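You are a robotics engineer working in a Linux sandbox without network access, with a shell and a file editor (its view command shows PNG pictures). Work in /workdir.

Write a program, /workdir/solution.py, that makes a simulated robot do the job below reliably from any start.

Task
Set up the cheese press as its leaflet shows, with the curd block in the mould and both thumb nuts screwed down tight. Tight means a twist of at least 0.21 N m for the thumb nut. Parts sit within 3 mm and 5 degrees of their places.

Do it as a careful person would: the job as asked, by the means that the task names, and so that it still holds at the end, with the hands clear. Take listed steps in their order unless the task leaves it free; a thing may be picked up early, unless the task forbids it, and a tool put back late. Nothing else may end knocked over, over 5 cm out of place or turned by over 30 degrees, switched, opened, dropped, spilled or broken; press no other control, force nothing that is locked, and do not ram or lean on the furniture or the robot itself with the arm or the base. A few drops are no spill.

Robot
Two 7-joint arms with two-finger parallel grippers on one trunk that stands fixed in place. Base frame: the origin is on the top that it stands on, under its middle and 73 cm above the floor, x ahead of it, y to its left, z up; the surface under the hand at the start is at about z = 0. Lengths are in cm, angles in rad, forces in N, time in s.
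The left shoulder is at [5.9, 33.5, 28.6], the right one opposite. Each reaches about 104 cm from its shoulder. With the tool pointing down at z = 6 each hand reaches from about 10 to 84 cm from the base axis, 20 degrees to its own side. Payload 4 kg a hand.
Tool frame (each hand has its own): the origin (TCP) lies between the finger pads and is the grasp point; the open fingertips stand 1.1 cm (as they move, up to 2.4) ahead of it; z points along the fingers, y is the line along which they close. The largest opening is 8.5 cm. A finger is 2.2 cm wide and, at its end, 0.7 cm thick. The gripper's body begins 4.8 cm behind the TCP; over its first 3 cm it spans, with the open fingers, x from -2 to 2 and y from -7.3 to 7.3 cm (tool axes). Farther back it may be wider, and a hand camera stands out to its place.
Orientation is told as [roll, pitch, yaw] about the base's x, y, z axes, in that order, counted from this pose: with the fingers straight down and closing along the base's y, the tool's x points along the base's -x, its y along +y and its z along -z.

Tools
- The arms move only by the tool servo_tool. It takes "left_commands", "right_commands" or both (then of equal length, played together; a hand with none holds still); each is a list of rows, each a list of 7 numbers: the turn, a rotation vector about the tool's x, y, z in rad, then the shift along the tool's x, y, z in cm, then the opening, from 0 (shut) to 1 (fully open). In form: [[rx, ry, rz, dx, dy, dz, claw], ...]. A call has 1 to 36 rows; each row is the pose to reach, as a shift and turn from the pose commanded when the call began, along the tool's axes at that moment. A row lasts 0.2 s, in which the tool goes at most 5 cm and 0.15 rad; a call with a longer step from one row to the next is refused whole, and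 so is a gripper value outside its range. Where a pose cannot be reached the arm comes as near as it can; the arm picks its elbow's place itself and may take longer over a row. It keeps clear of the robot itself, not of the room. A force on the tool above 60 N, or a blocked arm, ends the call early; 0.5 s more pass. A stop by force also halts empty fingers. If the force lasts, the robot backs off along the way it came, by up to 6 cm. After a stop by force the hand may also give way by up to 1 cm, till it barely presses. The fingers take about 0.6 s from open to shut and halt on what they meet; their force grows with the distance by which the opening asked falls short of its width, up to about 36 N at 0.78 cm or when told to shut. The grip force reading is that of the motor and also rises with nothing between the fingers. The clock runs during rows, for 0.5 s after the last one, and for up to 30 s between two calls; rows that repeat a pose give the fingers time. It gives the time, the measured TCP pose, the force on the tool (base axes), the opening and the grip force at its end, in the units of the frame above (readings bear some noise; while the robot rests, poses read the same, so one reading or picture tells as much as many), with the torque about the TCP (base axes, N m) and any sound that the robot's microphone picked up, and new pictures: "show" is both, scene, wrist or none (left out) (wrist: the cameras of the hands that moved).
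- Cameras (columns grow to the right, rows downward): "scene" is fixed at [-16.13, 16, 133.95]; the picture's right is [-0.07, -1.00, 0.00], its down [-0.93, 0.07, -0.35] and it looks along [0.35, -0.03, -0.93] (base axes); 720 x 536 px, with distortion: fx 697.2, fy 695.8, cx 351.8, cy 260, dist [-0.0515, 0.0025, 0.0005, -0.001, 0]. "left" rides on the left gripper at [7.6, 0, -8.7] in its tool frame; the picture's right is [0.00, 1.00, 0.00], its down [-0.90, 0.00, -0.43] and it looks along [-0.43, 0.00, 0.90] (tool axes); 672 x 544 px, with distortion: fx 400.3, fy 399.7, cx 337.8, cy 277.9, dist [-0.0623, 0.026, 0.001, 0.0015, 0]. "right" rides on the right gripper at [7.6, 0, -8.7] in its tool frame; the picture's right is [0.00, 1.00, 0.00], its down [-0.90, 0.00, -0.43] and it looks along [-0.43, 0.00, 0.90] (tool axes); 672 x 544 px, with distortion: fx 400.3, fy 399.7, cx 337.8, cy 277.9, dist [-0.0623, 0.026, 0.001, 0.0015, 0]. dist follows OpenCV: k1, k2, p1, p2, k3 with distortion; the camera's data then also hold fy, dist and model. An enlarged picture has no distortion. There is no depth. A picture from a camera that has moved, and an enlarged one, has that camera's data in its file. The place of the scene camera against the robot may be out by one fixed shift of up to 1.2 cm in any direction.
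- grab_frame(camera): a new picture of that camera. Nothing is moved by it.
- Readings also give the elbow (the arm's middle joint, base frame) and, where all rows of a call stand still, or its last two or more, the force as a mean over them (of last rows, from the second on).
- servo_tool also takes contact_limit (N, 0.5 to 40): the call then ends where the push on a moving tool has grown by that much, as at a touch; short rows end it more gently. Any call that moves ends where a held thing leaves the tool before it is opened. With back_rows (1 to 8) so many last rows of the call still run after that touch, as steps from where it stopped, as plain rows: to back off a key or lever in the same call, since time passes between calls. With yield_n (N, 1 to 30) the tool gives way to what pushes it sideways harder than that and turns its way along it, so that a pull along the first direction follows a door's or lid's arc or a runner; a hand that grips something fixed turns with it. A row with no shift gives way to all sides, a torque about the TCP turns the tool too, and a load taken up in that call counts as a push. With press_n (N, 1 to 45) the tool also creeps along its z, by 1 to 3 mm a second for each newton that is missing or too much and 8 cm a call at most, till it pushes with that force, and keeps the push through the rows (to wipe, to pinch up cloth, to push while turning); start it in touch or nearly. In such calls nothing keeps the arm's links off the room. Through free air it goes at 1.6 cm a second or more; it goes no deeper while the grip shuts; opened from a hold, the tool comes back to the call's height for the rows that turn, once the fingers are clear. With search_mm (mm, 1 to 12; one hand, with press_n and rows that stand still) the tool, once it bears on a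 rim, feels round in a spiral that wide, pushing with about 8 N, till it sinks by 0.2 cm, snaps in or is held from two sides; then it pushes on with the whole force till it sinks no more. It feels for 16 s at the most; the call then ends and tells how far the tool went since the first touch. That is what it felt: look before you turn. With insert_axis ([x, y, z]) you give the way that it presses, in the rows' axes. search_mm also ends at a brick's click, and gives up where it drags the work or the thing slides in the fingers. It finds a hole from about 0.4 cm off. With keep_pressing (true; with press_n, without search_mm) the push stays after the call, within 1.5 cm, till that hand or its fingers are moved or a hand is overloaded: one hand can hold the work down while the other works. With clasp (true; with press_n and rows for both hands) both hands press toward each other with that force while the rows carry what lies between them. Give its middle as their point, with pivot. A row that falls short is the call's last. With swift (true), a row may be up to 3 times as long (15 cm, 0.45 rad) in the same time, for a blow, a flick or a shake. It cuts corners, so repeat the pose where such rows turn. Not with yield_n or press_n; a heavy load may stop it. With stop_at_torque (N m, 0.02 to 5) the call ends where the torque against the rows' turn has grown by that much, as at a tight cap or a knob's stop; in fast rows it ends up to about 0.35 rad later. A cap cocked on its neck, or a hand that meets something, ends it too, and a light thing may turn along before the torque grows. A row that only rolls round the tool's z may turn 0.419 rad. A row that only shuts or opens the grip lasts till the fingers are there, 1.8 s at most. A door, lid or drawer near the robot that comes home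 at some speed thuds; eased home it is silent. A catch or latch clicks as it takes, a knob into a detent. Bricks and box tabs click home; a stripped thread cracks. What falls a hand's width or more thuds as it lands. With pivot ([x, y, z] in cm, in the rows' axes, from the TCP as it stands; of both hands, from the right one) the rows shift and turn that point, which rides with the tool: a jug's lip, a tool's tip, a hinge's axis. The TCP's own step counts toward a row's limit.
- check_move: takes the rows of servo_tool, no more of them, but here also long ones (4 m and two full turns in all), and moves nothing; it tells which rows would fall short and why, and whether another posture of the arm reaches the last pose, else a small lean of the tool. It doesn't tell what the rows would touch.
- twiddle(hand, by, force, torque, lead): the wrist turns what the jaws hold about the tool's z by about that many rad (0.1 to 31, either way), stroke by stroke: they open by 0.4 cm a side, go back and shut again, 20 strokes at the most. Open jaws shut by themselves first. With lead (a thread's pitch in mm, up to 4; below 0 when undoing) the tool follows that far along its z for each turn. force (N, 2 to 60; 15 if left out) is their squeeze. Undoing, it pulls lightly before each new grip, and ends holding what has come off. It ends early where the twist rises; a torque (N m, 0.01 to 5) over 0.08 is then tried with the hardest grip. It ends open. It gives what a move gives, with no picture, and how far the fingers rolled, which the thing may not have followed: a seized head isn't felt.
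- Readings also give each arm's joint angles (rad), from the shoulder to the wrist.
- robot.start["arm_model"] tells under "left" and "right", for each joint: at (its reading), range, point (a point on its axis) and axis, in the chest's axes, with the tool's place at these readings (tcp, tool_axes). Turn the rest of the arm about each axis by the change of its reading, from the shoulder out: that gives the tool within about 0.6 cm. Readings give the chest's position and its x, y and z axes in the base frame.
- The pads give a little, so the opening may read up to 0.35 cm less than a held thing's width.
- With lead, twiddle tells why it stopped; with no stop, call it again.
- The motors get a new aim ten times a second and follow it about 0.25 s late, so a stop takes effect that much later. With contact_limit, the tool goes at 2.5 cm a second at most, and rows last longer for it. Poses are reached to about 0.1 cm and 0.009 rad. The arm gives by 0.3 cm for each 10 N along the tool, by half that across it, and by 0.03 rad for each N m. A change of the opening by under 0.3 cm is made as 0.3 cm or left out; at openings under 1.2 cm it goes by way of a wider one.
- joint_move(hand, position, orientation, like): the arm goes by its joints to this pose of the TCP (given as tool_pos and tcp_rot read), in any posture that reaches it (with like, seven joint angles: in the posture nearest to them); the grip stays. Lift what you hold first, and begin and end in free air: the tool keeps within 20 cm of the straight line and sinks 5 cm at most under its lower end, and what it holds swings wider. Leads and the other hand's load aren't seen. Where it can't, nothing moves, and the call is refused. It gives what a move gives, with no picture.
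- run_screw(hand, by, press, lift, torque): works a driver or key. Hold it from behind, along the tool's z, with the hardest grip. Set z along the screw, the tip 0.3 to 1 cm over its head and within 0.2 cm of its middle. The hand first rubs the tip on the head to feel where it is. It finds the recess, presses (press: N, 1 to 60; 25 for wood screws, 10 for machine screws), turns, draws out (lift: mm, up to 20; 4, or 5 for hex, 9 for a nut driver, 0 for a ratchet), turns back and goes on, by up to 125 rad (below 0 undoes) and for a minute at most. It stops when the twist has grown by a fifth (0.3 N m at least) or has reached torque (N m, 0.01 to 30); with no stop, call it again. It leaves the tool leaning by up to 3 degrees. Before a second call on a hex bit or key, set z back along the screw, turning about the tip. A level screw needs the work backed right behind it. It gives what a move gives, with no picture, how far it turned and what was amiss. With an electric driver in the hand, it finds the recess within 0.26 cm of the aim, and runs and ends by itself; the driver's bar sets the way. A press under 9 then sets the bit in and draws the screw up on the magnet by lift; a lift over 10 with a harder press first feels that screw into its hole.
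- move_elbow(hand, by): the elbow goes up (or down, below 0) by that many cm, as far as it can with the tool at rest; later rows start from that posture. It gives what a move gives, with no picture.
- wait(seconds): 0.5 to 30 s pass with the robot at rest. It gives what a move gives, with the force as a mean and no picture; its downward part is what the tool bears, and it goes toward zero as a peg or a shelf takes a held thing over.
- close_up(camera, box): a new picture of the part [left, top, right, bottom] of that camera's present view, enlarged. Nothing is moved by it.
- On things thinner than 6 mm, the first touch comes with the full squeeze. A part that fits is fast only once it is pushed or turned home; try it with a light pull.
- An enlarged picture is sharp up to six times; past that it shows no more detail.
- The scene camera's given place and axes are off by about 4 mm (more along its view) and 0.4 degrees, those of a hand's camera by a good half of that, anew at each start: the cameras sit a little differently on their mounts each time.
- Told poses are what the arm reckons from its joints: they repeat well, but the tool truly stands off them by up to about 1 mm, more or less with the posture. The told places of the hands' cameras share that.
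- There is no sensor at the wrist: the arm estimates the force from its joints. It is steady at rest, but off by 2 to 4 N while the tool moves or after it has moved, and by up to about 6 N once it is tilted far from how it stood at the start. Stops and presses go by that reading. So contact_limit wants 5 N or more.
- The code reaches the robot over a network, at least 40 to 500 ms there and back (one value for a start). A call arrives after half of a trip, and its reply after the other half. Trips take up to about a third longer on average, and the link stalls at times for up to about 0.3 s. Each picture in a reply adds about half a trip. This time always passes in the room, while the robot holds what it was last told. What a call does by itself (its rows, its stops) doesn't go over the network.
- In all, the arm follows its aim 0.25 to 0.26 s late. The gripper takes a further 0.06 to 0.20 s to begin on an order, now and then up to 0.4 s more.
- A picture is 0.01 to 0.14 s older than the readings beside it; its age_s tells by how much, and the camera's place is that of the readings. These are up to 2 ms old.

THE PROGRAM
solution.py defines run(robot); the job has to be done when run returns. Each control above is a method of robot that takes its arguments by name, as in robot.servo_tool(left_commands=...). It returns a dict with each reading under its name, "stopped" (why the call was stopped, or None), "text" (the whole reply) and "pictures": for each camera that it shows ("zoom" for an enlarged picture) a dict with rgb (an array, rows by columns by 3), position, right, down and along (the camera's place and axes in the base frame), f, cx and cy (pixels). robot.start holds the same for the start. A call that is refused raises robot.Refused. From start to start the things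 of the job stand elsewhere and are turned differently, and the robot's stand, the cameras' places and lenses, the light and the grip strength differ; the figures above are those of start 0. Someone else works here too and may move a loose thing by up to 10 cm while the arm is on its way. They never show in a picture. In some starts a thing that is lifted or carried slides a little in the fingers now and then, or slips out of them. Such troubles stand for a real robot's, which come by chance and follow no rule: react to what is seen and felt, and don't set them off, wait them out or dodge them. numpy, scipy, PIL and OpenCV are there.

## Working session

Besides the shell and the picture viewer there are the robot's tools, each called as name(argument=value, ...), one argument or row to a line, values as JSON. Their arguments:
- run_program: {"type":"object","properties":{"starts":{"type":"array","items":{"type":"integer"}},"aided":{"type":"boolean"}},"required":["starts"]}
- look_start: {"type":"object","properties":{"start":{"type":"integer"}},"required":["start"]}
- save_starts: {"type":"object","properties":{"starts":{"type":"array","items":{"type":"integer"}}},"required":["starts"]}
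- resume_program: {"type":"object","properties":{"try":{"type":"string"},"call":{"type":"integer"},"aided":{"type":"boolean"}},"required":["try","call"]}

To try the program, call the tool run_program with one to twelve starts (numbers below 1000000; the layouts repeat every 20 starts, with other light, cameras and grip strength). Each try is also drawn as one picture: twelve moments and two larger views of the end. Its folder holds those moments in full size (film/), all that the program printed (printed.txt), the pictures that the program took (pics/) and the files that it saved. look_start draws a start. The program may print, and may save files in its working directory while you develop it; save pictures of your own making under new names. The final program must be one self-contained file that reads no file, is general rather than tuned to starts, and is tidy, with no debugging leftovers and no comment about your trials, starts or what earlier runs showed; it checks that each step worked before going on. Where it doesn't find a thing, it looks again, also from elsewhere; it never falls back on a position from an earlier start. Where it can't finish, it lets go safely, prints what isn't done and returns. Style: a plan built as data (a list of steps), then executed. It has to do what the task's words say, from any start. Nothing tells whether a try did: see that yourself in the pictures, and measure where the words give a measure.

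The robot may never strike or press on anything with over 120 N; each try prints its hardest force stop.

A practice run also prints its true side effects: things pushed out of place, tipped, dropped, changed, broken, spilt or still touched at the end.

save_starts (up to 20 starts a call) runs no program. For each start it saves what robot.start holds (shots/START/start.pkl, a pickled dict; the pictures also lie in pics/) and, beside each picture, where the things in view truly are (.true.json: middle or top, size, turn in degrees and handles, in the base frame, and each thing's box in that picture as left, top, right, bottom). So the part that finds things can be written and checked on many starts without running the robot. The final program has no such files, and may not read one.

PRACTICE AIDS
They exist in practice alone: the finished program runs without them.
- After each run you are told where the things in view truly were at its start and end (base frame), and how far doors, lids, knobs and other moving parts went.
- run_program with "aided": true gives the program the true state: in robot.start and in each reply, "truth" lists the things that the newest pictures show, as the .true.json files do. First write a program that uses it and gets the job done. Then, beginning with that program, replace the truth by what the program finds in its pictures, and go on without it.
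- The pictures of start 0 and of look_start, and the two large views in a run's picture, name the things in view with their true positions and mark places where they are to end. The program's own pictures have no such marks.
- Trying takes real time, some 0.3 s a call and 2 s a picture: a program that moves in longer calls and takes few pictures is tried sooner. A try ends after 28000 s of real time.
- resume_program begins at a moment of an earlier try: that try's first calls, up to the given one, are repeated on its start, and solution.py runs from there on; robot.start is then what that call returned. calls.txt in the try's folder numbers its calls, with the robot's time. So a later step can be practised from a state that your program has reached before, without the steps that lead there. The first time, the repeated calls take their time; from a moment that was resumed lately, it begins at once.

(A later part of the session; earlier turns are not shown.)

```bash
cd /workdir && cat src/d_parts.py src/e_find.py
```

```text
# ------------------------------------------------------------------------------ the press's parts

@dataclass(frozen=True)
class Kind:
    """A sort of thing. Its origin is the middle of its underside."""
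    name: str
    solids: tuple
    tint: tuple
    tint_range: tuple
    marks: tuple = ()
    reversible: bool = False
    rolls: bool = False

    def at(self, pose):
        return Body(self.solids, pose, self.marks)

    @property
    def round(self):
        return isinstance(self.solids[0], Tube)

    @property
    def hull(self):
        if not self.round:
            return self.solids[0]
        return Tube(0, max(solid.outer for solid in self.solids), 0, max(solid.high for solid in self.solids))

    @property
    def height(self):
        return self.hull.high if self.round else self.hull.high[2]

    @property
    def radius(self):
        return self.hull.outer if self.round else np.hypot(*self.hull.high[:2])

    def middle(self, pose):
        return pose.out(UP * self.height / 2)

    def likeness(self, view, points):
        return np.exp(-0.5 * (((view.tints(points) - self.tint) / self.tint_range) ** 2).sum(-1))


ROD_OFFSET, ROD_TOP, SLAB_TOP, BOARD_TOP, PITCH = 7.2, 18.6, 3.0, 1.0, 0.125
RODS = (-ROD_OFFSET, ROD_OFFSET)

BOARD = Kind("work board", (Box((-16.3, -33, 0), (16.3, 33, BOARD_TOP)),), (-0.26, 0.26, 0), (0.12, 0.12, 0.5))
BASE = Kind("base", (Box((-6.19, -9.2, 0.45), (6.19, 9.2, 2.94)),
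                     *(Tube(0, 0.26, SLAB_TOP, 3.78, x, y) for x in (-3.84, 3.84) for y in (-3.84, 3.84)),
                     *(Tube(0, 0.4, 3.4, ROD_TOP - 0.14, 0, y) for y in RODS),
                     *(Tube(0, 0.27, ROD_TOP - 0.14, ROD_TOP, 0, y) for y in RODS)), (0, 0, 0.3), (0.06, 0.06, 0.4))
ROD_END = (Tube(0, 0.4, -5.1, -0.14), Tube(0, 0.27, -0.14, 0))
DISH = Kind("whey dish", (Tube(4.7, 5.0, 0.4, 1.79), Tube(0, 5.0, 0, 0.4)), (-0.01, 0.02, 0.15), (0.06, 0.07, 0.5))
STAND = Kind("draining stand", (Tube(3.25, 3.65, 0.48, 2.39), Tube(0, 4.55, 0, 0.48)),
             (-0.42, -0.25, -0.25), (0.14, 0.1, 0.45))
MOULD = Kind("mould", (Tube(2.77, 3.1, 0, 5.58),), (-0.02, 0.02, 0.2), (0.06, 0.07, 0.55), reversible=True, rolls=True)
CURD = Kind("curd block", (Tube(0, 2.6, 0.29, 3.72), Tube(0, 2.31, 0, 4.0)), (0.035, -0.21, 0.35), (0.04, 0.07, 0.4),
            reversible=True, rolls=True)
LID = Kind("lid", (Tube(0, 1.0, 0.65, 2.6), Tube(0, 2.7, 0, 0.65), Tube(0, 0.83, 2.6, 2.78)),
           (0.26, -0.88, 0), (0.09, 0.3, 0.45))
BLOCK = Kind("pressing block", (Tube(0, 1.9, 1.2, 3.83), Tube(1.15, 1.9, 0, 1.2), Tube(0, 1.74, 3.83, 4.0)),
             (0.22, -0.32, 0.05), (0.055, 0.085, 0.4), rolls=True)
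BAR = Kind("cross bar", (Box((-1.59, -9.19, 0), (1.59, 9.19, 1.59)),), (0.21, -0.12, -0.3), (0.07, 0.07, 0.3),
           marks=tuple(Tube(0, 0.51, 1.0, 1.62, 0, y) for y in RODS), reversible=True)
COLLAR = Kind("collar", (Tube(0.48, 1.2, 0, 1.18),), (-0.03, 0.04, -0.65), (0.08, 0.09, 0.35), reversible=True, rolls=True)
NUT = Kind("thumb nut", (Tube(0.48, 1.59, 0.5, 1.49), Tube(0.48, 0.8, 0, 0.5)), (0.2, -0.85, -0.1), (0.12, 0.3, 0.6), rolls=True)

# -------------------------------------------------------------------------------- finding things

FLAT = (2, 2, 0.01, 1e-3, 1e-3, 0.3)
FREE = (2, 2, 1, 0.4, 0.4, 0.4)
WORKSPACE = ((3, -60), (72, 85))
CONVINCING, CLEAR, SURE = 0.36, 0.5, 0.7


def compass(count):
    return [vec(np.cos(angle), np.sin(angle), 0) for angle in np.arange(count) * 2 * np.pi / count]


def likely_spots(kind, views, others, region, floor):
    """Places (and turns) where the kind's colour fills its footprint but not what lies round it, best first."""
    cell = float(np.clip(kind.radius / 8, 0.25, 0.8))
    ticks = [np.arange(low, high, cell) for low, high in zip(*region)]
    ground = np.stack(np.meshgrid(*ticks, [0.0], indexing="ij"), -1)[:, :, 0]
    ground[..., 2] = floor(ground)
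    rise = kind.height * (0.7 if kind.round else 1)
    grid, coarse = ground + UP * rise, ground[1::3, 1::3] + UP * rise
    alike, weight = np.zeros((2, *grid.shape[:2]))
    for view in views:
        rays = unit(view.camera.pos - coarse)
        behind = coarse - rays * (rise - 0.3) / rays[..., 2:]
        seen = view.sees(behind.reshape(-1, 3), others).reshape(coarse.shape[:2])
        trust = cv2.resize(seen * rays[..., 2] ** 4, grid.shape[1::-1])
        alike, weight = alike + trust * kind.likeness(view, grid), weight + trust
    steps = np.arange(-round(kind.radius / cell) - 6, round(kind.radius / cell) + 7) * cell
    around = np.stack(np.meshgrid(steps, steps, [kind.height / 2], indexing="ij"), -1)[:, :, 0]
    yaws = [0.0] if kind.round else np.radians(np.arange(-90, 90, 5))

    def share(mask):
        kernel = mask / mask.sum()
        return cv2.filter2D(alike, -1, kernel) / (cv2.filter2D(weight, -1, kernel) + 0.15)

    shapes = [kind.at(level((0, 0, 0), yaw)) for yaw in yaws]
    gaps = [kind.hull.distance(shape.pose.into(around)) for shape in shapes]
    merits = np.array([share(shape.hides((around - UP * kind.height).reshape(-1, 3), 1e4 * UP, 0.1).reshape(gap.shape))
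                       - share((gap > cell) & (gap < 5 * cell)) for shape, gap in zip(shapes, gaps)])
    merit = merits.max(0)
    for other in others:
        merit[other.distance(grid) < 0.6 * kind.radius * kind.round] = 0
    while merit.max() > 0.05:
        best = np.unravel_index(merit.argmax(), merit.shape)
        yield level(grid[best], yaws[merits[:, best[0], best[1]].argmax()])
        merit[norm(grid - grid[best]) < kind.radius + 0.5] = 0


def colour_match(kind, body, views, others):
    """How well the body's upper side has the kind's colour, from 0 to 1."""
    points = body.skin(float(np.clip(kind.radius / 5, 0.25, 3)))
    points = points[body.distance(points + 0.05 * UP) > 0.025]
    shown = [(view, points[view.sees(points, others) & ~body.hides(points, view.camera.pos, -0.02)]) for view in views]
    likeness = [kind.likeness(view, seen) for view, seen in shown if len(seen)]
    return float(np.concatenate(likeness).mean()) if likeness else 0.0


def sight(kind, pose, views, others, leeway=FLAT, reach=0.7):
    """Fit a thing from a first guess, and rate the result by its edges and its colour."""
    seen = fit(kind.at(pose), views, others, leeway, reach)
    return replace(seen, score=seen.score * min(1.0, 2.5 * colour_match(kind, seen.body, views, others)))


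def best_views(views, point, others, count=4):
    """The views that show a point best."""
    ring = point + np.array(compass(6))
    merits = [view.sees(ring, others).mean() * view.scale(point) * unit(view.camera.pos - point)[2] for view in views]
    return [views[k] for k in np.argsort(merits)[::-1][:count] if merits[k] > 0]


ROBOT_FEET = Body((Tube(0, 5.4, 0, 5), Box((-11, -2.6, 5), (7.6, 2.6, 12.5)), Tube(0, 2.5, 12, 70),
                   *(Tube(0, 5.2, 0, 34, 5.9, y) for y in (-33, 33))), level((0, 0, 0)))
TABLE = Body((Box((-100, -200, -50), (200, 200, 0)),), level((0, 0, 0)))
EASEL = (Box((0, -22, 0), (20, 22, 30)),)
CLUTTER = (Box((-11, -60, 0), (14, -35.5, 7)), Box((-11, 35.5, 0), (12, 62, 4)), Box((24.5, -65, 0), (40, -37, 18)),
           Box((24.5, 37, 0), (40, 65, 18)), Box((37, -100, 0), (60, 100, 100)))
REST_HEIGHT = 1.2
BAR_RESTS = tuple(Box((-2.7, y - 0.55, -REST_HEIGHT), (2.7, y + 0.55, 0)) for y in (-5.4, 5.4))


def inset(body, points):
    """How far inside the edge of a board or slab points lie, as seen from above."""
    return np.min(body.solids[0].high[:2] - np.abs(body.pose.into(points)[..., :2]), -1)


class Bench:
    """The work board, with room left round it for the leaflet behind it and the clutter beyond its ends."""

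    def __init__(self, board):
        self.board, self.slab = board, None
        self.easel = Body(EASEL, board.pose @ Pose(vec(17.7, 0, 0), turn(vec(0, 0.42, 0))))
        self.clutter = Body(CLUTTER, board.pose)
        self.screens = [self.easel, ROBOT_FEET]

    def floor(self, points):
        """The height of the table, the board or the slab of the base under points."""
        height = BOARD_TOP * (inset(self.board, points) > 0)
        return height + SLAB_TOP * (inset(self.slab, points) > 0.3) if self.slab else height

    def resting(self, kind, spot, axis):
        """The pose of a thing that rests at a spot with its axis that way."""
        rot = turn(turn_between(UP, axis)) @ spot.rot
        pose = Pose(spot.pos - rot[:, 2] * kind.height / 2, rot)
        skin = kind.at(pose).skin(0.3)
        return pose.shifted(UP * (self.floor(skin) - skin[:, 2]).max())

    def identify(self, kind, spot, views, others):
        """The attitude in which a thing at a spot best explains the views."""
        views = best_views(views, spot.pos, others)
        if not views:
            return Sighting()
        on_edge = abs(inset(self.board, spot.pos)) < kind.radius + 0.5
        heights = (0, BOARD_TOP) if on_edge or kind is BAR else (self.floor(spot.pos),)
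        heights += (BOARD_TOP + REST_HEIGHT,) * (kind is BAR)
        best = Sighting(kind.at(spot))
        for _ in range(2):
            if best.score < SURE:
                best = max((sight(kind, best.body.pose.at_height(z), views, others, reach=reach)
                            for z in heights for reach in (0.5, 1.1)), key=lambda sighting: sighting.evidence)
        axes = []
        if on_edge or best.score < 0.4:
            axes += [unit(UP + 0.5 * way) for way in compass(4)]
        if kind.rolls:
            axes += [-UP] * (not kind.reversible) + compass(12) * bool(best.score < 0.55)
        needed = best.evidence + 0.07 * best.extent
        for axis in axes:
            tipped = sight(kind, self.resting(kind, spot, axis), views, others, FREE if axis[2] > 0 else FLAT, 0.9)
            skin = tipped.body.skin(0.3)
            if tipped.evidence > needed and abs((skin[:, 2] - self.floor(skin)).min()) < 0.6:
                best, needed = tipped, tipped.evidence
        return best

    def search(self, kind, views, others, region=WORKSPACE):
        """The most convincing sighting of a kind of thing, apart from the known bodies."""
        spots = islice(likely_spots(kind, views, others, region, self.floor), 4)
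        sightings = [self.identify(kind, spot, views, others) for spot in spots]
        return max((s for s in sightings if s.score > CONVINCING), key=lambda s: s.evidence, default=None)
```

```bash
cd /workdir && cat src/f_arm.py src/g_plan.py
```

```text
# ----------------------------------------------------------------------------------------- arms

MAX_OPENING = 8.5
HIGH = 36.0


def fingertip(opening):
    """How far the fingertips stand ahead of the TCP."""
    return np.sqrt(5.715 ** 2 - (opening / 2 - 0.49) ** 2) - 3.25


def finger_solids(opening):
    half, tip = opening / 2, fingertip(opening)
    links = ((1.12, half, half + 0.8, tip - 1.2, tip), (1.12, half, half + 1.4, tip - 3.9, tip - 1.2),
             (1.5, half, half + 2.2, tip - 4.6, tip - 3.7), (2.0, half - 1.2, 4.9 + 0.57 * half, tip - 6.4, tip - 4.4),
             (2.0, 0, 6.3 + 0.24 * half, -9.5, tip - 6.2))
    return tuple(Box((-x, min(side * near, side * far), low), (x, max(side * near, side * far), high))
                 for x, near, far, low, high in links for side in (-1, 1))


WRIST = (Box((-3.0, -3.8, -9.0), (3.0, 3.8, -6.2)), Tube(0, 4.3, -15.0, -8.5), Tube(0, 4.8, -36.0, -15.0),
         Box((3.5, -1.6, -12.5), (10.3, 1.6, -7.9)), Box((-6.2, -2.0, -14.5), (-3.5, 2.0, -8.5)),
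         Box((3.5, -4.7, -18.5), (7.6, 4.7, -14.5)))


def tool_rotation(yaw, swing=(0, 0, 0)):
    return turn(vec(*swing)) @ turn(UP * yaw) @ TOOL_DOWN


def split_rotation(rot):
    """A tool's rotation as its yaw and its swing away from straight down."""
    swing = turn_between(-UP, rot[:, 2])
    return Pose(np.zeros(3), turn(-swing) @ rot @ TOOL_DOWN).yaw, swing


def high_pose(x, y, degrees):
    return Pose(vec(x, y, HIGH), tool_rotation(np.radians(degrees)))


PARKED = {"left": high_pose(30, 58, -90), "right": high_pose(30, -38, 90)}


class Link:
    """Calls the robot and keeps its newest readings."""

    def __init__(self, robot):
        self.robot, self.readings = robot, robot.start

    def call(self, control, **arguments):
        try:
            reply = getattr(self.robot, control)(**arguments)
        except self.robot.Refused as refusal:
            raise Trouble(f"{control} was refused: {refusal}") from refusal
        if "left_tool_pos" in reply:
            self.readings = reply
        return reply


class Arm:
    UPPER, FORE, HAND = 42.1, 31.4, 30.95

    def __init__(self, link, side):
        self.link, self.side = link, side
        start = link.robot.start
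        model = start["arm_model"][side]
        self.shoulder = vec(*model["point"][0][:2], model["point"][1][2]) + start["chest position"]
        self.parked, self.other_hand = PARKED[side], next(pose.pos for other, pose in PARKED.items() if other != side)
        self.handed = -np.sign(model["axis"][0][2])
        self.opening = min(self.width, MAX_OPENING)
        self.eye = Eye()

    def read(self, name):
        return self.link.readings[f"{self.side}_{name}"]

    @property
    def width(self):
        return self.read("grip_width")

    @property
    def pose(self):
        return Pose(vec(*self.read("tool_pos")), Rotation.from_euler("xyz", self.read("tcp_rot")).as_matrix() @ TOOL_DOWN)

    def bearing(self, pose):
        reach = pose.pos - self.HAND * pose.axis - self.shoulder
        return np.arctan2(reach[1], reach[0])

    def posture(self, pose):
        """Joint angles, with the elbow up, for a pose; and the distance from shoulder to wrist."""
        reach = pose.pos - self.HAND * pose.axis - self.shoulder
        span, bearing = norm(reach), self.bearing(pose)
        bend = np.arccos(np.clip((span ** 2 - self.UPPER ** 2 - self.FORE ** 2) / (2 * self.UPPER * self.FORE), -1, 1))
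        lean = np.arccos(reach[2] / span) - np.arctan2(self.FORE * np.sin(bend), self.UPPER + self.FORE * np.cos(bend))
        across = vec(-np.sin(bearing), np.cos(bearing), 0)
        forearm = turn(across * (lean + bend)) @ UP
        hinge = unit(np.cross(forearm, pose.axis))
        twist = np.arctan2(np.cross(across, hinge) @ forearm, across @ hinge)
        roll = np.arctan2(np.cross(hinge, pose.rot[:, 1]) @ pose.axis, hinge @ pose.rot[:, 1])
        return vec(-self.handed * bearing, lean, 0, bend, self.handed * twist, np.arccos(forearm @ pose.axis),
                   wrap(self.handed * roll + np.pi)), span

    def strain(self, pose):
        """0 for an easy pose, 1 or more for one at the arm's limits or too near the parked other arm."""
        joints, span = self.posture(pose)
        hand = (pose.pos - np.outer((0, self.HAND), pose.axis))[:, :2]
        to_hand, to_shoulder = (norm(hand - point[:2]).min() for point in (self.other_hand, self.shoulder * (1, -1, 1)))
        return max(0, (26.5 - span) / 2.2, (span - 65) / 7, (abs(joints[6]) - 2.3) / 0.45, (joints[5] - 1.8) / 0.17,
                   (0.6 - joints[5]) / 0.3, (abs(joints[4]) - 1.3) / 0.7, (abs(joints[0]) - 1.5) / 0.5,
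                   (32 - to_hand) / 9, (20 - to_shoulder) / 5)

    def route(self, here, goals, step):
        """Poses a row apart, through the goals. The wrist turns the way that its stops allow."""
        poses, roll = [], self.read("joint angles")[6]
        for goal in goals:
            (yaw, swing), (goal_yaw, goal_swing) = split_rotation(here.rot), split_rotation(goal.rot)
            spin, swept = wrap(goal_yaw - yaw), wrap(self.bearing(goal) - self.bearing(here))
            if abs(spin) > 0.1 or abs(swept) > 0.1:
                wanted = self.posture(goal)[0][6]
                spin = min(spin + 2 * np.pi * vec(-1, 0, 1), key=lambda s: abs(roll - self.handed * (s - swept) - wanted))
            roll -= self.handed * (spin - swept)
            count = int(max(norm(goal.pos - here.pos) / step, (abs(spin) + norm(goal_swing - swing)) / 0.14)) + 1
            poses += [Pose(here.pos + (goal.pos - here.pos) * u, tool_rotation(yaw + spin * u, swing + (goal_swing - swing) * u))
                      for u in [*np.arange(1, count + 1) / count, 1]]
            here = goal
        return poses

    def rows(self, start, poses):
        return [[*map(float, Rotation.from_matrix(start.rot.T @ pose.rot).as_rotvec()), *map(float, start.into(pose.pos)),
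                 float(self.opening / MAX_OPENING)] for pose in poses]

    def play(self, poses, **options):
        """Run through the poses; gives the reason if the robot stopped on the way."""
        start = self.pose
        for first in range(0, len(poses), 36):
            piece = poses[first:first + 36]
            reply = self.link.call("servo_tool", **{f"{self.side}_commands": self.rows(start, piece)}, **options)
            if reply["stopped"]:
                return reply["stopped"]
            start = piece[-1]
        return None

    def move(self, *goals, step=3.5, **options):
        return self.play(self.route(self.pose, goals, step), **options)

    def go(self, *goals, step=3.5):
        stopped = self.move(*goals, step=step)
        if stopped:
            raise Trouble(f"the {self.side} hand was stopped: {stopped}")

    def feel(self, goal, step, limit):
        """Go slowly toward a goal until something is in the way. A single stop may be the force reading's noise."""
        for _ in range(2):
            stopped = self.move(goal, step=step, contact_limit=limit)
            if stopped and "force" not in stopped:
                raise Trouble(f"the {self.side} hand was stopped: {stopped}")
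            if not stopped or self.pose.near(goal, 0.15, 1):
                return

    def set_opening(self, opening):
        self.opening = float(np.clip(opening, 0, MAX_OPENING))
        self.play([self.pose] * 3)

    def unfold(self, goal):
        """Go by the joints to a pose in free air, into the posture with the elbow up."""
        self.link.call("joint_move", hand=self.side, position=[*map(float, goal.pos)],
                       orientation=[*map(float, Rotation.from_matrix(goal.rot @ TOOL_DOWN).as_euler("xyz"))],
                       like=[*map(float, self.posture(goal)[0])])

    def settle(self, goal):
        """Take out what is left of the way to a goal."""
        if not self.pose.near(goal, 0.04, 0.004):
            self.go(goal)
        if not self.pose.near(goal, 0.4, 0.04):
            raise Trouble(f"the {self.side} hand fell short by {norm(self.pose.pos - goal.pos):.1f} cm")

    def look(self):
        picture = self.link.call("grab_frame", camera=self.side)["pictures"][self.side]
        return View(picture, self.eye, [Body(finger_solids(self.width), self.pose)])

# ------------------------------------------------------------------------------- choosing grasps

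@dataclass(frozen=True)
class Grip:
    """How a kind of part is held: the fingertips stand at tip_height on it and stay above its ledge.

    room and release are added to the opening for taking and letting go; offset is from the part's axis.
    The openings in squeezes are tried in turn until the grip is firm enough.
    """
    width: float
    tip_height: float
    ledge: float = 0.0
    room: float = 1.7
    release: float = 1.0
    offset: float = 0.0
    squeezes: tuple = (0,)


GRIPS = {
    DISH: Grip(0.3, 0.7, ledge=0.4, room=2.0, offset=4.85),
    STAND: Grip(7.3, 1.3, ledge=1.1, room=1.2, release=0.7),
    MOULD: Grip(6.2, 3.6),
    CURD: Grip(5.2, 2.9, squeezes=(4.95, 4.9, 4.85, 4.8, 4.75)),
    LID: Grip(2.0, 1.5, ledge=0.65),
    BLOCK: Grip(3.8, 2.0),
    BAR: Grip(3.2, 0.25),
    COLLAR: Grip(2.4, 0.2),
    NUT: Grip(3.2, 0.4),
}
LEANS = (0, 0.25, -0.25, 0.45, -0.45, 0.62, -0.62)
TIPPING_LEANS = (0.95, -0.95, 1.57, -1.57, 2.19, -2.19, 2.52, -2.52)
HOVER = 9.0


def grasp_pose(kind, lean, side=1):
    """The tool's pose in a part's frame, leaning about the line along which the fingers close."""
    grip = GRIPS[kind]
    rot = turn(UP * (0 if kind.round else np.pi / 2)) @ TOOL_DOWN @ turn(vec(0, lean, 0))
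    if abs(np.cos(lean)) < 0.1:
        return Pose(UP * kind.height / 2, rot).backed(fingertip(grip.width) - 0.6)
    to_corner = np.clip(1.4 * rot[2, 0], -0.7, 0.7) * np.sign(rot[2, 2])
    height = max(grip.tip_height, grip.ledge + 0.2 + (1.12 - abs(to_corner)) * abs(rot[2, 0]))
    touch = vec(0, side * grip.offset, height if abs(lean) < np.pi / 2 else kind.height - height)
    return Pose(touch - rot @ vec(to_corner, 0, fingertip(grip.width)), rot)


def same_poses(kind, pose, either_way_up=False):
    """The poses in which a part looks the same."""
    if kind.round:
        heading = np.arctan2(pose.axis[1], pose.axis[0]) if pose.tilt > 0.05 else 0.0
        pose = Pose(pose.pos, turn(turn_between(UP, pose.axis)) @ turn(UP * heading))
    poses = [pose @ level((0, 0, 0), spin) for spin in np.arange(0, 6.2, np.pi / 12 if kind.round else np.pi)]
    return poses + [spun @ Pose(UP * kind.height, turn(vec(0, np.pi, 0))) for spun in poses if either_way_up]


def same_pose_near(kind, pose, like):
    return min(same_poses(kind, pose, kind.reversible), key=like.angle_to)


@lru_cache(maxsize=None)
def hand_shape(opening):
    fingers = finger_solids(opening)
    skins = [solid.skin(0.8 if solid in fingers[:4] else 2.0) for solid in fingers + WRIST]
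    return fingers + WRIST, np.vstack(skins)


class Room:
    """The things that a hand has to keep clear of. The soft ones may be brushed if need be."""

    def __init__(self, hard, soft, rods):
        self.hard, self.soft, self.rods, self.rod_skin = hard, soft, rods, rods.skin(0.7)

    def gaps(self, tool, opening, load=None):
        """The distance from the hand, with the points of its load, to each hard thing and to the soft ones."""
        solids, skin = hand_shape(round(opening, 1))
        points = tool.out(skin if load is None else np.vstack([skin, load]))
        near = [body for body in self.hard if body.distance(tool.pos - np.outer((0, 12, 24), tool.axis)).min() < 16]
        to_rods = min(self.rods.distance(points).min(), Body(solids, tool).distance(self.rod_skin).min())
        return vec(to_rods, *(body.distance(points).min() for body in near)), self.soft.distance(points).min()

    def crowding(self, tool, opening):
        hard, soft = self.gaps(tool, opening)
        if hard.min() < 0.03:
            return np.inf
        return (np.maximum(1.3 - hard, 0) ** 2).sum() + 0.4 * max(1.5 - soft, 0)


@dataclass
class Transfer:
    """An arm, its grasp of a part, and the part's poses before and after."""
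    cost: float
    arm: Arm = None
    grasp: Pose = None
    start: Pose = None
    target: Pose = None


def easiest(arm, grasp, poses, openings, room, shunned=(), rise=HOVER):
    """Of a part's poses, the one that an arm reaches most easily with a grasp, and its cost."""
    options = []
    for pose in poses:
        tool = pose @ grasp
        if tool.axis[2] < -0.5:
            ways = [tool, tool.backed(HOVER), tool.shifted(UP * rise)]
            strain = max(arm.strain(way) for way in ways)
            if strain < 1:
                cost = 1.5 * strain ** 2 + 0.4 * (np.pi - tool.tilt) + 0.15 * abs(arm.posture(tool)[0][6]) / np.pi
                cost += 0.004 * norm(tool.pos - arm.pose.pos) + 0.03 * tool.angle_to(arm.pose)
                cost += sum(side == arm.side and tool.near(failed, 3, 0.3) for side, failed in shunned)
                options.append((cost, pose, ways))
    best = np.inf, None
    for cost, pose, ways in sorted(options, key=lambda option: option[0]):
        if cost < best[0]:
            cost += max(room.crowding(ways[0], opening) for opening in openings)
        if cost < best[0]:
            cost += 0.3 * max(room.crowding(way, max(openings)) for way in [*ways[1:], ways[0].shifted(UP * rise / 2)])
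        best = min(best, (cost, pose), key=lambda option: option[0])
    return best


def plan_transfer(arms, kind, pose, targets, room, shunned, leans=None):
    """The easiest way to take a part from its pose to one of the targets."""
    grip, best = GRIPS[kind], Transfer(np.inf)
    starts, ends = same_poses(kind, pose, kind.reversible), [end for target in targets for end in same_poses(kind, target)]
    for lean, arm, side in product(leans or LEANS + TIPPING_LEANS * kind.rolls, arms, (1, -1) if grip.offset else (1,)):
        grasp, cost = grasp_pose(kind, lean, side), 0.8 * abs(np.sin(lean))
        if cost < best.cost:
            effort, start = easiest(arm, grasp, starts, (grip.width, grip.width + grip.room), room, shunned)
            cost += effort
        if cost < best.cost:
            effort, target = easiest(arm, grasp, ends, (grip.width, grip.width + grip.release), room, shunned, rise=14)
            cost += effort
        if cost < best.cost:
            best = Transfer(cost, arm, grasp, start, target)
    return best
```

```bash
cd /workdir && cat src/h_scene.py src/j_run.py
```

```text
# ---------------------------------------------------------------------------- keeping track of things

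SETTLED = (0.3, 0.3, 0.01, 1e-3, 1e-3, 3e-4)


@dataclass(frozen=True)
class Seat:
    """Where a part belongs, from the base's origin.

    Its underside ends at height, first meets the guide at mouth, and is let go drop above its end.
    It may be set off the guide's middle by play. A part that would hide the press is held aside for the look.
    """
    height: float
    mouth: float
    guide: Kind = BASE
    play: float = 0.0
    y: float = 0.0
    drop: float = 0.05
    aside: float = 0.0


@dataclass(eq=False)
class Part:
    """One thing, the views that show it where it lies now, and its seat once it is there."""
    kind: Kind
    pose: Pose
    views: list = field(default_factory=list)
    seat: Seat = None

    @property
    def body(self):
        return self.kind.at(self.pose)

    @property
    def middle(self):
        return self.kind.middle(self.pose)


def around(point, reach):
    return point[:2] - reach, point[:2] + reach


def find_bench(views):
    """The bench and the pose of the base on it; also takes each camera's colour cast from the board."""
    for spot in islice(likely_spots(BOARD, views, [], WORKSPACE, lambda points: 0), 1):
        bench = Bench(sight(BOARD, spot.at_height(0), views, [], reach=2).body)
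        top = bench.board.skin(2)
        top = top[top[:, 2] > 0.7 * BOARD_TOP]
        for eye in {view.eye for view in views}:
            tints = np.vstack([view.tints(top[view.sees(top)]) for view in views if view.eye is eye]) + eye.cast
            blue = tints[tints[:, 1] > tints[:, 0] + 0.3]
            if len(blue) > 10:
                eye.cast = (np.median(blue, 0) - BOARD.tint) * (1, 1, 0)
        base = bench.search(BASE, views, bench.screens)
        if base:
            return bench, base.body.pose
    return None


class Scene:
    """The bench, the base and the other parts, as last seen."""

    def __init__(self, bench, base_pose):
        self.bench, self.base = bench, Part(BASE, base_pose)
        self.parts, self.rests = [self.base], []
        self.move_base(base_pose)

    def add(self, part):
        self.parts.append(part)
        if part.kind is BAR and part.pose.pos[2] > BOARD_TOP + REST_HEIGHT / 2:
            self.rests.append(Body(BAR_RESTS, part.pose))

    def loose(self, kind):
        return next(part for part in self.parts if part.kind is kind and not part.seat)

    def seated(self, seat):
        return next(part for part in self.parts if part.seat is seat)

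    def guide(self, seat):
        return next(part for part in self.parts if part.kind is seat.guide)

    def bodies(self, but=None):
        return [*self.bench.screens, *(part.body for part in self.parts if part is not but)]

    def room(self, but=None):
        bench, parts = self.bench, [part.body for part in self.parts if part not in (but, self.base)]
        return Room([TABLE, bench.board, bench.slab, *bench.screens, *self.rests, *parts], bench.clutter,
                    Body(BASE.solids[5:], self.base.pose))

    def home(self, seat):
        """The pose of a part in its seat: on the base's axis, as far as its guide leaves it free."""
        pose = self.base.pose @ level((0, seat.y, seat.height))
        astray = (self.guide(seat).pose.pos - self.base.pose.pos) * (1, 1, 0)
        return pose.shifted(unit(astray) * max(norm(astray) - seat.play, 0))

    def free_spots(self, part, count):
        """Places on the board with much room round them, near the part."""
        board = self.bench.board
        spots = board.pose.out(np.array([(x, y, BOARD_TOP) for x in np.arange(-12, 9, 2) for y in np.arange(-28, 29, 2)]))
        covered = spots[:, None] + part.kind.at(level((0, 0, 0), board.pose.yaw)).skin(part.kind.radius / 4)
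        gaps = np.min([body.distance(covered).min(1) for body in self.bodies(but=part) + self.rests], 0)
        merits = np.minimum(gaps, 11) - 0.05 * norm(spots - part.middle)
        merits[(gaps < 1.5) | (inset(board, covered).min(1) < 1.5)] = -np.inf
        while count and np.isfinite(merits.max()):
            best, count = spots[merits.argmax()], count - 1
            merits[norm(spots - best) < 10] = -np.inf
            yield level(best, board.pose.yaw)

    def move_base(self, pose):
        pose = level((*pose.pos[:2], BOARD_TOP), pose.yaw)
        for part in self.parts:
            if part.seat:
                part.pose = pose @ self.base.pose.inverse() @ part.pose
        self.base.pose, self.bench.slab = pose, Body(BASE.solids[:5], pose)

    def fit_base(self, pose, views, leeway):
        """The best of several fits of the base, begun round about a pose."""
        change = pose @ self.base.pose.inverse()
        others = [part.body.at(change @ part.pose) if part.seat else part.body for part in self.parts[1:]]
        return max((fit(BASE.at(pose.shifted(by)), views, others + self.bench.screens, leeway, 0.45)
                    for by in [0 * UP, *(0.2 * way for way in compass(4))]), key=lambda seen: seen.score)

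    def find_base(self, views):
        """Find the base, with all that sits on it, at or near its last place."""
        last = self.base.pose
        seen = self.fit_base(last, views, FLAT)
        spots = likely_spots(BASE, views, self.bench.screens, around(last.pos, 26), lambda points: BOARD_TOP)
        for spot in islice(spots, 3 * (seen.score < SURE)):
            rough = fit(BASE.at(same_pose_near(BASE, spot.at_height(last.pos[2]), last)), views, [], FLAT, 1.5)
            if rough.body.pose.near(last, 15, 1):
                seen = max(seen, self.fit_base(rough.body.pose, views, FLAT), key=lambda seen: seen.score)
        if seen.score < CLEAR:
            raise Trouble("the base was not found again")
        self.move_base(seen.body.pose)
        self.base.views = views

    def follow_press(self, view, seat):
        """Measure the base again, and then what guides a part into the seat."""
        seen = self.fit_base(self.base.pose, [view], SETTLED)
        if seen.score < CONVINCING or not seen.body.pose.near(self.base.pose, 0.5, 0.1):
            raise Trouble("the base is not where it was")
        self.move_base(seen.body.pose)
        if seat.guide is not BASE:
            self.follow_seated(self.guide(seat), view)
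        elif seat.y:
            top = self.base.pose @ level((0, seat.y, ROD_TOP))
            seen = fit(Body(ROD_END, top), [view], self.bodies(but=self.base), SETTLED, 0.15)
            if seen.score > CLEAR and seen.body.pose.near(top, 0.15, 0.1):
                self.move_base(self.base.pose.shifted(seen.body.pose.pos - top.pos))

    def follow_seated(self, part, view):
        """Measure a part in the press again; tells whether the view bears it out."""
        seen = sight(part.kind, part.pose, [view], self.bodies(but=part), SETTLED, 0.3)
        if seen.score > CONVINCING:
            part.pose = seen.body.pose
        return seen.score > CONVINCING

    def follow_on_press(self, part, seat, views):
        """Look for a part in its seat, or caught on its way there; tells whether it was found."""
        kind, home, others = part.kind, self.home(seat), self.bodies(but=part)
        seated = sight(kind, home, views, others, SETTLED, 0.3)
        caught = max((sight(kind, home.shifted(UP * rise), views, others, FREE)
                      for rise in np.arange(0.4, seat.mouth - seat.height + 1, 0.6)), key=lambda seen: seen.score)
        if seated.score > max(CLEAR, caught.score - 0.1) and seated.body.pose.near(home, 0.35, 0.1):
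            part.pose, part.seat = seated.body.pose, seat
        elif caught.score > CLEAR:
            part.pose, part.views = caught.body.pose, views
        return max(seated.score, caught.score) > CLEAR

    def follow(self, part, views, reach=14):
        """Find a loose part in new views, where it was or near by; tells whether it was found."""
        kind, others = part.kind, self.bodies(but=part)
        seen = fit(part.body, views, others, FLAT, 0.7)
        if seen.score < SURE or norm(seen.body.pose.pos - part.pose.pos) > 0.4:
            seen = sight(kind, part.pose, views, others)
            moved = self.bench.search(kind, views, others, around(part.middle, reach))
            seen = moved if moved and moved.evidence > seen.evidence else seen
        if seen.score < CONVINCING:
            return False
        middle = kind.middle(seen.body.pose)
        part.views = part.views * bool(norm(middle - part.middle) < 0.7) + views
        kept = sight(kind, seen.body.pose, best_views(part.views, middle, others) or views, others)
        anew = self.bench.identify(kind, level(middle, seen.body.pose.yaw), part.views, others)
        part.pose = (kept if kept.evidence > anew.evidence + 0.07 * kept.extent else anew).body.pose
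        return True

    def refresh(self, view, but):
        """Follow the loose parts that the view should show in full but does not."""
        for part in self.parts:
            if not part.seat and part not in (but, self.base):
                others = self.bodies(but=part)
                if view.sees(part.body.skin(1.0), others).all() and fit(part.body, [view], others, FLAT, 0.5).score < CLEAR:
                    self.follow(part, [view])


# ------------------------------------------------------------------------------------- the plan

@dataclass(frozen=True)
class Step:
    name: str
    action: object
    arguments: tuple = ()


NUT_SEATS = [Seat(17.05, ROD_TOP, y=y) for y in RODS]
NUT_NEARLY_DOWN = 16.36

PLAN = [
    Step("find the parts", Job.survey, ((BAR, DISH, STAND, MOULD, LID, NUT, NUT, CURD, BLOCK, COLLAR, COLLAR),)),
    Step("whey dish between the pins of the base", Job.stack, (DISH, Seat(SLAB_TOP, 3.8))),
    Step("draining stand into the dish", Job.stack, (STAND, Seat(3.4, 4.8, DISH, play=0.07))),
    Step("mould into the stand", Job.stack, (MOULD, Seat(3.9, 5.8, STAND, play=0.07))),
    Step("curd block into the mould", Job.stack, (CURD, Seat(3.9, 9.5, MOULD, drop=3.0))),
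    Step("lid onto the curd", Job.stack, (LID, Seat(7.9, 9.5, MOULD))),
    Step("pressing block over the lid's knob", Job.stack, (BLOCK, Seat(9.5, 10.7, LID, play=0.05))),
    Step("cross bar over the rods", Job.stack, (BAR, Seat(13.5, ROD_TOP, aside=5))),
    *(Step("collar onto a rod", Job.stack, (COLLAR, Seat(15.1, ROD_TOP, y=y, drop=0.2))) for y in RODS),
    *(Step("thumb nut onto a rod", Job.stack, (NUT, seat)) for seat in NUT_SEATS),
    *(Step("run a thumb nut down", Job.run_down, (seat, NUT_NEARLY_DOWN)) for seat in NUT_SEATS),
    Step("tighten both thumb nuts", Job.tighten, (NUT_SEATS[::-1], NUT_NEARLY_DOWN + 0.2)),
    Step("take the hands clear", Job.stand_clear),
]


def run(robot):
    job = Job(robot)
    for number, step in enumerate(PLAN):
        try:
            job.perform(step)
        except Trouble as trouble:
            job.give_up()
            print(f"Stopped, as {trouble}. Not done: {'; '.join(left.name for left in PLAN[number:])}.")
            return
    print("The cheese press is set up and both thumb nuts are tight.")
```

```bash
cd /workdir && cat src/i_job.py
```

```text
# -------------------------------------------------------------------------------------- the job

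TRIES = 8
TOUCH = 6.0
TORQUE = 0.32
FIRM = 3.5
HELD = (0.05, 0.1, 0.15, 1e-4, 1e-4, 0.005)
FEELERS = [vec(x, y, 0) for x, y in ((0, 0), (0.15, 0), (-0.15, 0), (0, 0.15), (0, -0.15), (0.33, 0), (-0.33, 0))]
LOOKOUTS = (
    {"left": (high_pose(33, 54, -90), high_pose(33, 34, -90)), "right": (high_pose(33, -28, 90), high_pose(33, -8, 90))},
    {"left": (high_pose(48, 40, 180), high_pose(45, 20, 90)), "right": (high_pose(48, -15, 180), high_pose(45, -5, -90))},
)


def poses_over(arm, point):
    """Poses from which a hand's camera sees a point from three sides."""
    away = unit((point - arm.shoulder) * (1, 1, 0))
    for yaw in np.radians((-90, 170, 70)) * arm.handed:
        rot = tool_rotation(yaw)
        upright = Pose(vec(*point[:2], 27) + 2 * rot[:, 0], rot)
        yield upright if arm.strain(upright) < 1 else Pose(upright.pos - 9 * away, turn(0.3 * np.cross(away, UP)) @ rot)


class Job:
    """The actions that the steps of the plan name. One arm works while the other stands aside."""

    def __init__(self, robot):
        self.link = Link(robot)
        self.arms = [Arm(self.link, side) for side in PARKED]
        self.arm, self.scene, self.shunned = self.arms[0], None, []
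        self.part = self.load = self.in_hand = self.taken_from = None

    # -- moving and looking

    def travel(self, goal):
        """Take the working hand to a pose, crossing as low as the things on the way allow."""
        arm = self.arm
        here, room = arm.pose, self.scene.room(but=self.load)
        load = self.load.kind.at(self.in_hand).skin(0.8) if self.load else None

        def corners(height):
            return [end.at_height(max(end.pos[2], height)) for end in (here, goal)]

        def cost(height):
            first, last = corners(height)
            way = [first, *arm.route(first, [last], 2.0)]
            gaps = [room.gaps(pose, max(arm.opening, arm.width), load) for pose in way]
            gap = min(min(hard.min(), soft + 1.5) for hard, soft in gaps)
            return 0.02 * height + 2 * max(0, 2.3 - gap) + 2 * max(0, max(map(arm.strain, way)) - 0.9)

        if here.near(goal, 1.0, 0.1):
            arm.go(goal)
        else:
            arm.go(*corners(min(np.arange(min(here.pos[2], goal.pos[2]), HIGH + 2.5, 2.5), key=cost)), goal)
        arm.settle(goal)

    def park(self):
        arm, goal = self.arm, self.arm.parked
        if not arm.pose.near(goal, 2, 0.2):
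            if self.scene:
                self.travel(goal)
            else:
                arm.go(arm.pose.at_height(HIGH), goal)
        if abs(arm.read("joint angles")[2]) > 0.6:
            arm.unfold(goal)

    def work_with(self, arm):
        """Move the other arm out of the way; also straighten an elbow that has wandered."""
        if arm is not self.arm or abs(arm.read("joint angles")[2]) > 0.9:
            self.park()
        self.arm = arm

    def look_from(self, lookouts):
        views = []
        for arm in self.arms:
            for pose in lookouts[arm.side]:
                self.work_with(arm)
                arm.go(arm.pose.at_height(HIGH), pose)
                views.append(arm.look())
        return views

    def look_over(self, arm, point):
        self.work_with(arm)
        room, views = self.scene.room(), []
        for pose in poses_over(arm, point):
            if arm.strain(pose) < 1.2 and room.gaps(pose, arm.opening)[0].min() > 2:
                self.travel(pose)
                views.append(arm.look())
        return views

    def find(self, kind, views, but=None):
        """The pose of a part in the views; while they do not show it, more are taken and added to them."""
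        lookouts = list(LOOKOUTS)
        while True:
            found = self.scene.bench.search(kind, views, self.scene.bodies(but))
            if found:
                return found.body.pose
            if not lookouts:
                raise Trouble(f"the {kind.name} was not found")
            views += self.look_from(lookouts.pop(0))

    def find_again(self, part, seat):
        """Look for a part on the press, then round its last place, then everywhere."""
        scene = self.scene
        if scene.follow_on_press(part, seat, scene.base.views):
            return
        arm = min(self.arms, key=lambda arm: abs(norm(part.middle - arm.shoulder) - 48) - 8 * (arm is self.arm))
        views = scene.base.views + self.look_over(arm, part.middle)
        if not scene.follow(part, views, reach=22):
            views += self.look_from(LOOKOUTS[0])
            part.pose, part.views = self.find(part.kind, views, but=part), views

    # -- handling one part

    def choose(self, part, seat):
        """A transfer into the seat, or else one to a free spot from where that is easier; and which it is."""
        kind, room = part.kind, self.scene.room(but=part)
        home = self.scene.home(seat).shifted(UP * seat.drop)

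        def plan(pose, target):
            return plan_transfer(self.arms, kind, pose, [target], room, self.shunned)

        direct = plan(part.pose, home)
        if direct.arm:
            return direct, True
        spots = list(self.scene.free_spots(part, 2))
        relays = [(spot, home) for spot in spots]
        tipped = [(self.scene.bench.resting(kind, spot, axis), spot) for spot in spots for axis in compass(8) * kind.rolls]
        for options in (relays, tipped):
            pairs = [(plan(part.pose, stage), stage, goal) for stage, goal in options]
            costs = [first.cost + plan(stage, goal).cost if first.arm else np.inf for first, stage, goal in pairs]
            if min(costs, default=np.inf) < np.inf:
                return pairs[np.argmin(costs)][0], False
        raise Trouble(f"no hand can take the {kind.name} where it lies")

    def holds(self):
        width = GRIPS[self.load.kind].width
        return max(0.5 * width, width - 0.45) < self.arm.width < width + 0.3 and self.arm.read("grasp_force") > 1.5

    def close_on(self, grip):
        for opening in grip.squeezes:
            self.arm.set_opening(opening)
            if self.arm.read("grasp_force") > FIRM:
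                return
            self.arm.set_opening(grip.width + 0.4)

    def take(self, part, transfer):
        """Grip a part and lift it. Gives False if it no longer lies as the transfer was planned."""
        arm, kind, grip = transfer.arm, part.kind, GRIPS[part.kind]
        self.work_with(arm)
        arm.opening = min(grip.width + grip.room, MAX_OPENING)
        self.shunned.append((arm.side, transfer.start @ transfer.grasp))
        self.travel((transfer.start @ transfer.grasp).backed(HOVER))
        view = arm.look()
        if not self.scene.follow(part, [view]):
            raise Trouble(f"the {kind.name} is not where it was")
        self.scene.refresh(view, but=part)
        start = same_pose_near(kind, part.pose, transfer.start)
        tool = start @ transfer.grasp
        if not start.near(transfer.start, 1.0, 0.2) or np.isinf(self.scene.room(but=part).crowding(tool, arm.opening)):
            self.shunned.pop()
            return False
        arm.go(tool.backed(kind.height + 1))
        arm.feel(tool, 0.25, TOUCH + 2)
        if not arm.pose.near(tool, 0.3, 0.05):
            raise Trouble(f"the fingers met something on their way to the {kind.name}")
        arm.settle(tool)
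        seen = fit(part.body, [arm.look()], self.scene.bodies(but=part), FLAT, 0.5)
        shift = kind.middle(seen.body.pose) - part.middle
        if seen.score < CONVINCING or norm(shift) > 0.5:
            raise Trouble(f"the {kind.name} is not between the fingers")
        self.close_on(grip)
        shift = shift * (seen.score > CLEAR) + tool.pos - arm.pose.pos
        self.in_hand = transfer.grasp.inverse().shifted(shift @ tool.rot * (1, 0, 1))
        self.load, self.taken_from, part.views = part, start, []
        if not self.holds():
            raise Trouble(f"the {kind.name} was not gripped well")
        arm.go(tool.shifted(UP * 3), step=1.0)
        self.shunned.pop()
        return True

    def heading(self):
        """A level frame at the tool, with y the way the fingers close."""
        tool = self.arm.pose
        return level(tool.pos, np.arctan2(-tool.rot[0, 1], tool.rot[1, 1]))

    def watch_load(self):
        """Take a picture and measure in it how far the load has slid down in the hand."""
        part, view, tool = self.load, self.arm.look(), self.arm.pose
        held, others = tool @ self.in_hand, self.scene.bodies(but=part)
        fits = [fit(part.kind.at(held.shifted(-UP * slide)), [view], others, HELD, 0.35, self.heading()) for slide in (0, 0.5, 1)]
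        seen = fits[np.argmax([seen.score for seen in fits] - vec(0, 0.06, 0.12))]
        if not self.holds() or seen.score < CONVINCING:
            raise Trouble(f"the {part.kind.name} has slipped")
        slide = held.pos[2] - seen.body.pose.pos[2]
        part.pose = held.shifted(-UP * slide * (slide > 0.2))
        self.in_hand = tool.inverse() @ part.pose
        return view

    def tool_for(self, target):
        return target @ self.in_hand.inverse()

    def lower(self, target, entry):
        """Lower the load gently from a height over its target; gives how far it stayed above it."""
        tool = self.tool_for(target)
        if self.arm.strain(tool) > 1.2 or self.scene.room(but=self.load).gaps(tool, self.arm.width)[0].min() < -0.15:
            raise Trouble(f"the {self.load.kind.name} sits badly in the hand")
        self.arm.go(tool.shifted(UP * entry), step=1.0)
        self.arm.settle(tool.shifted(UP * entry))
        self.arm.feel(tool, 0.1, TOUCH)
        return self.arm.pose.pos[2] - tool.pos[2]

    def let_go(self):
        arm, part = self.arm, self.load
        part.pose, self.load = arm.pose @ self.in_hand, None
        arm.set_opening(GRIPS[part.kind].width + GRIPS[part.kind].release)
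        arm.go(arm.pose.backed(HOVER), step=1.5)

    def put_down(self, target):
        self.travel(self.tool_for(target).shifted(UP * 3))
        self.watch_load()
        self.lower(target.shifted(UP * 0.03), 1.3)
        self.let_go()

    def insert(self, seat, like):
        """Line the load up with its guide by sight and lower it; where it catches, feel round."""
        scene, part, entry = self.scene, self.load, seat.mouth - seat.height - seat.drop

        def target():
            return same_pose_near(part.kind, scene.home(seat), like).shifted(UP * seat.drop)

        for feeler in FEELERS:
            over = self.tool_for(target()).shifted(UP * (entry + 4))
            self.travel(min((over.shifted(side * over.rot[:, 1]) for side in (seat.aside, -seat.aside)), key=self.arm.strain))
            scene.follow_press(self.watch_load(), seat)
            aim = target().shifted(self.heading().rot @ feeler)
            if self.lower(aim, entry + 1) < min(entry / 2, 0.5):
                return self.let_go()
            self.arm.go(self.tool_for(aim).shifted(UP * (entry + 4)), step=0.5)
        raise Trouble(f"the {part.kind.name} does not go in")

    def confirm(self, part, seat):
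        """Check by sight that a part sits in its seat."""
        scene, view = self.scene, self.arm.look()
        part.pose = scene.home(seat)
        scene.follow_press(view, seat)
        part.pose = home = scene.home(seat)
        if not scene.follow_seated(part, view) or not part.pose.near(home, 0.35, 0.1):
            raise Trouble(f"the {part.kind.name} is not in its place")
        part.seat = seat

    def free_hand(self):
        """Set down whatever is held, and back away."""
        arm, part = self.arm, self.load
        if part and self.holds():
            room, grip, held = self.scene.room(but=part), GRIPS[part.kind], arm.pose @ self.in_hand
            places = [pose for spot in self.scene.free_spots(part, 3) for axis in (UP, held.axis)
                      for pose in same_poses(part.kind, self.scene.bench.resting(part.kind, spot, axis))]
            _, target = easiest(arm, self.in_hand.inverse(), places, [grip.width + grip.release], room)
            self.put_down(target or self.taken_from)
        elif part:
            part.pose, self.load = self.scene.bench.resting(part.kind, level((arm.pose @ self.in_hand).pos), UP), None
            arm.set_opening(arm.width + 1.5)
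        arm.move(arm.pose.backed(5), step=1.0)

    # -- the nuts

    def reach_nut(self, nut):
        """Bring open jaws round a nut on its rod, in line with the rod."""
        scene, grip = self.scene, GRIPS[NUT]
        transfer = plan_transfer(self.arms, NUT, nut.pose, [nut.pose], scene.room(but=nut), [], leans=[0])
        if not transfer.arm:
            raise Trouble("no hand can turn the thumb nut")
        self.work_with(transfer.arm)
        self.arm.opening = grip.width + grip.room
        self.travel((transfer.start @ transfer.grasp).backed(5))
        view = self.arm.look()
        scene.follow_press(view, nut.seat)
        guess = scene.home(nut.seat).at_height(nut.pose.pos[2])
        seen = fit(NUT.at(guess), [view], scene.bodies(but=nut), (0.02, 0.02, 0.5, 1e-3, 1e-3, 1e-3), 0.7)
        if seen.score < CONVINCING:
            raise Trouble("the thumb nut is not on its rod")
        nut.pose = guess if seen.body.pose.near(guess, 0.35, 1) else guess.at_height(seen.body.pose.pos[2])
        tool = Pose(nut.pose.pos, transfer.start.rot) @ transfer.grasp
        self.arm.go(tool.backed(2))
        self.arm.feel(tool, 0.2, TOUCH + 2)
        self.arm.settle(tool)

    def twist(self, nut, angle):
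        """Screw a nut down by an angle or until it is tight; gives the angle turned, and whether it is tight."""
        arm = self.arm
        reply = self.link.call("twiddle", hand=arm.side, by=float(angle), force=15, torque=TORQUE, lead=10 * PITCH)
        arm.opening, rolled = arm.width, abs(reply["fingers rolled"])
        nut.pose = nut.pose.shifted(-UP * PITCH * rolled / (2 * np.pi))
        arm.go(arm.pose.backed(5), step=1.0)
        return rolled, "torque" in (reply["stopped"] or "")

    # -- the steps

    def survey(self, kinds):
        for arm in self.arms:
            arm.go(arm.pose.at_height(HIGH))
            arm.unfold(arm.parked)
        views = []
        for lookouts in LOOKOUTS:
            views += self.look_from(lookouts)
            found = find_bench(views)
            if found:
                break
        else:
            raise Trouble("the base of the press was not found")
        self.scene = scene = Scene(*found)
        for arm in self.arms[::-1]:
            views += self.look_over(arm, scene.base.pose.pos)
            scene.move_base(calibrate(scene.base.body, [view for view in views if view.eye is arm.eye], arm.eye).pose)
        for kind in kinds:
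            scene.add(Part(kind, self.find(kind, views), list(views)))

    def stack(self, kind, seat):
        """Bring a part into its seat, by way of a free spot where one grasp cannot do it."""
        if self.part:
            self.find_again(self.part, seat)
        self.part = part = self.part or self.scene.loose(kind)
        for _ in range(TRIES):
            if part.seat:
                self.part = None
                return
            transfer, direct = self.choose(part, seat)
            if not self.take(part, transfer):
                continue
            if direct:
                self.insert(seat, transfer.target)
                self.confirm(part, seat)
            else:
                self.put_down(transfer.target)
        raise Trouble(f"the {kind.name} could not be brought to its place")

    def run_down(self, seat, height):
        """Screw a nut down until it is just short of its final height, so that the bar stays level."""
        nut = self.scene.seated(seat)
        for _ in range(TRIES):
            self.reach_nut(nut)
            angle = (nut.pose.pos[2] - self.scene.base.pose.pos[2] - height) / PITCH * 2 * np.pi
            if angle < 1 or self.twist(nut, min(angle, 13))[1]:
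                return self.arm.go(self.arm.pose.at_height(nut.pose.pos[2] + 8), step=1.0)
        raise Trouble("the thumb nut does not run down its rod")

    def tighten(self, seats, height):
        """Tighten the nuts in turn until neither gives any more, at the height or below it."""
        firm = 0
        for seat in seats * TRIES:
            nut = self.scene.seated(seat)
            self.reach_nut(nut)
            rolled, tight = self.twist(nut, 2 * np.pi)
            if tight and nut.pose.pos[2] - self.scene.base.pose.pos[2] > height:
                raise Trouble("a thumb nut binds before it is down")
            firm = firm + 1 if tight and rolled < 0.5 else int(tight)
            if firm == len(seats):
                return
        raise Trouble("the thumb nuts do not come tight")

    def stand_clear(self):
        self.park()

    def recover(self):
        """After a trouble: empty the hand, and look again for the base."""
        self.free_hand()
        if self.scene:
            self.scene.find_base(self.look_over(self.arm, self.scene.base.pose.pos))

    def perform(self, step):
        for attempt in range(TRIES):
            try:
                if attempt:
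                    self.recover()
                return step.action(self, *step.arguments)
            except Trouble as trouble:
                print(f"{step.name}: {trouble}")
        raise Trouble(f"{TRIES} tries failed")

    def give_up(self):
        for action in (self.free_hand, self.park):
            try:
                action()
            except Trouble as trouble:
                print(f"While standing clear: {trouble}")
```

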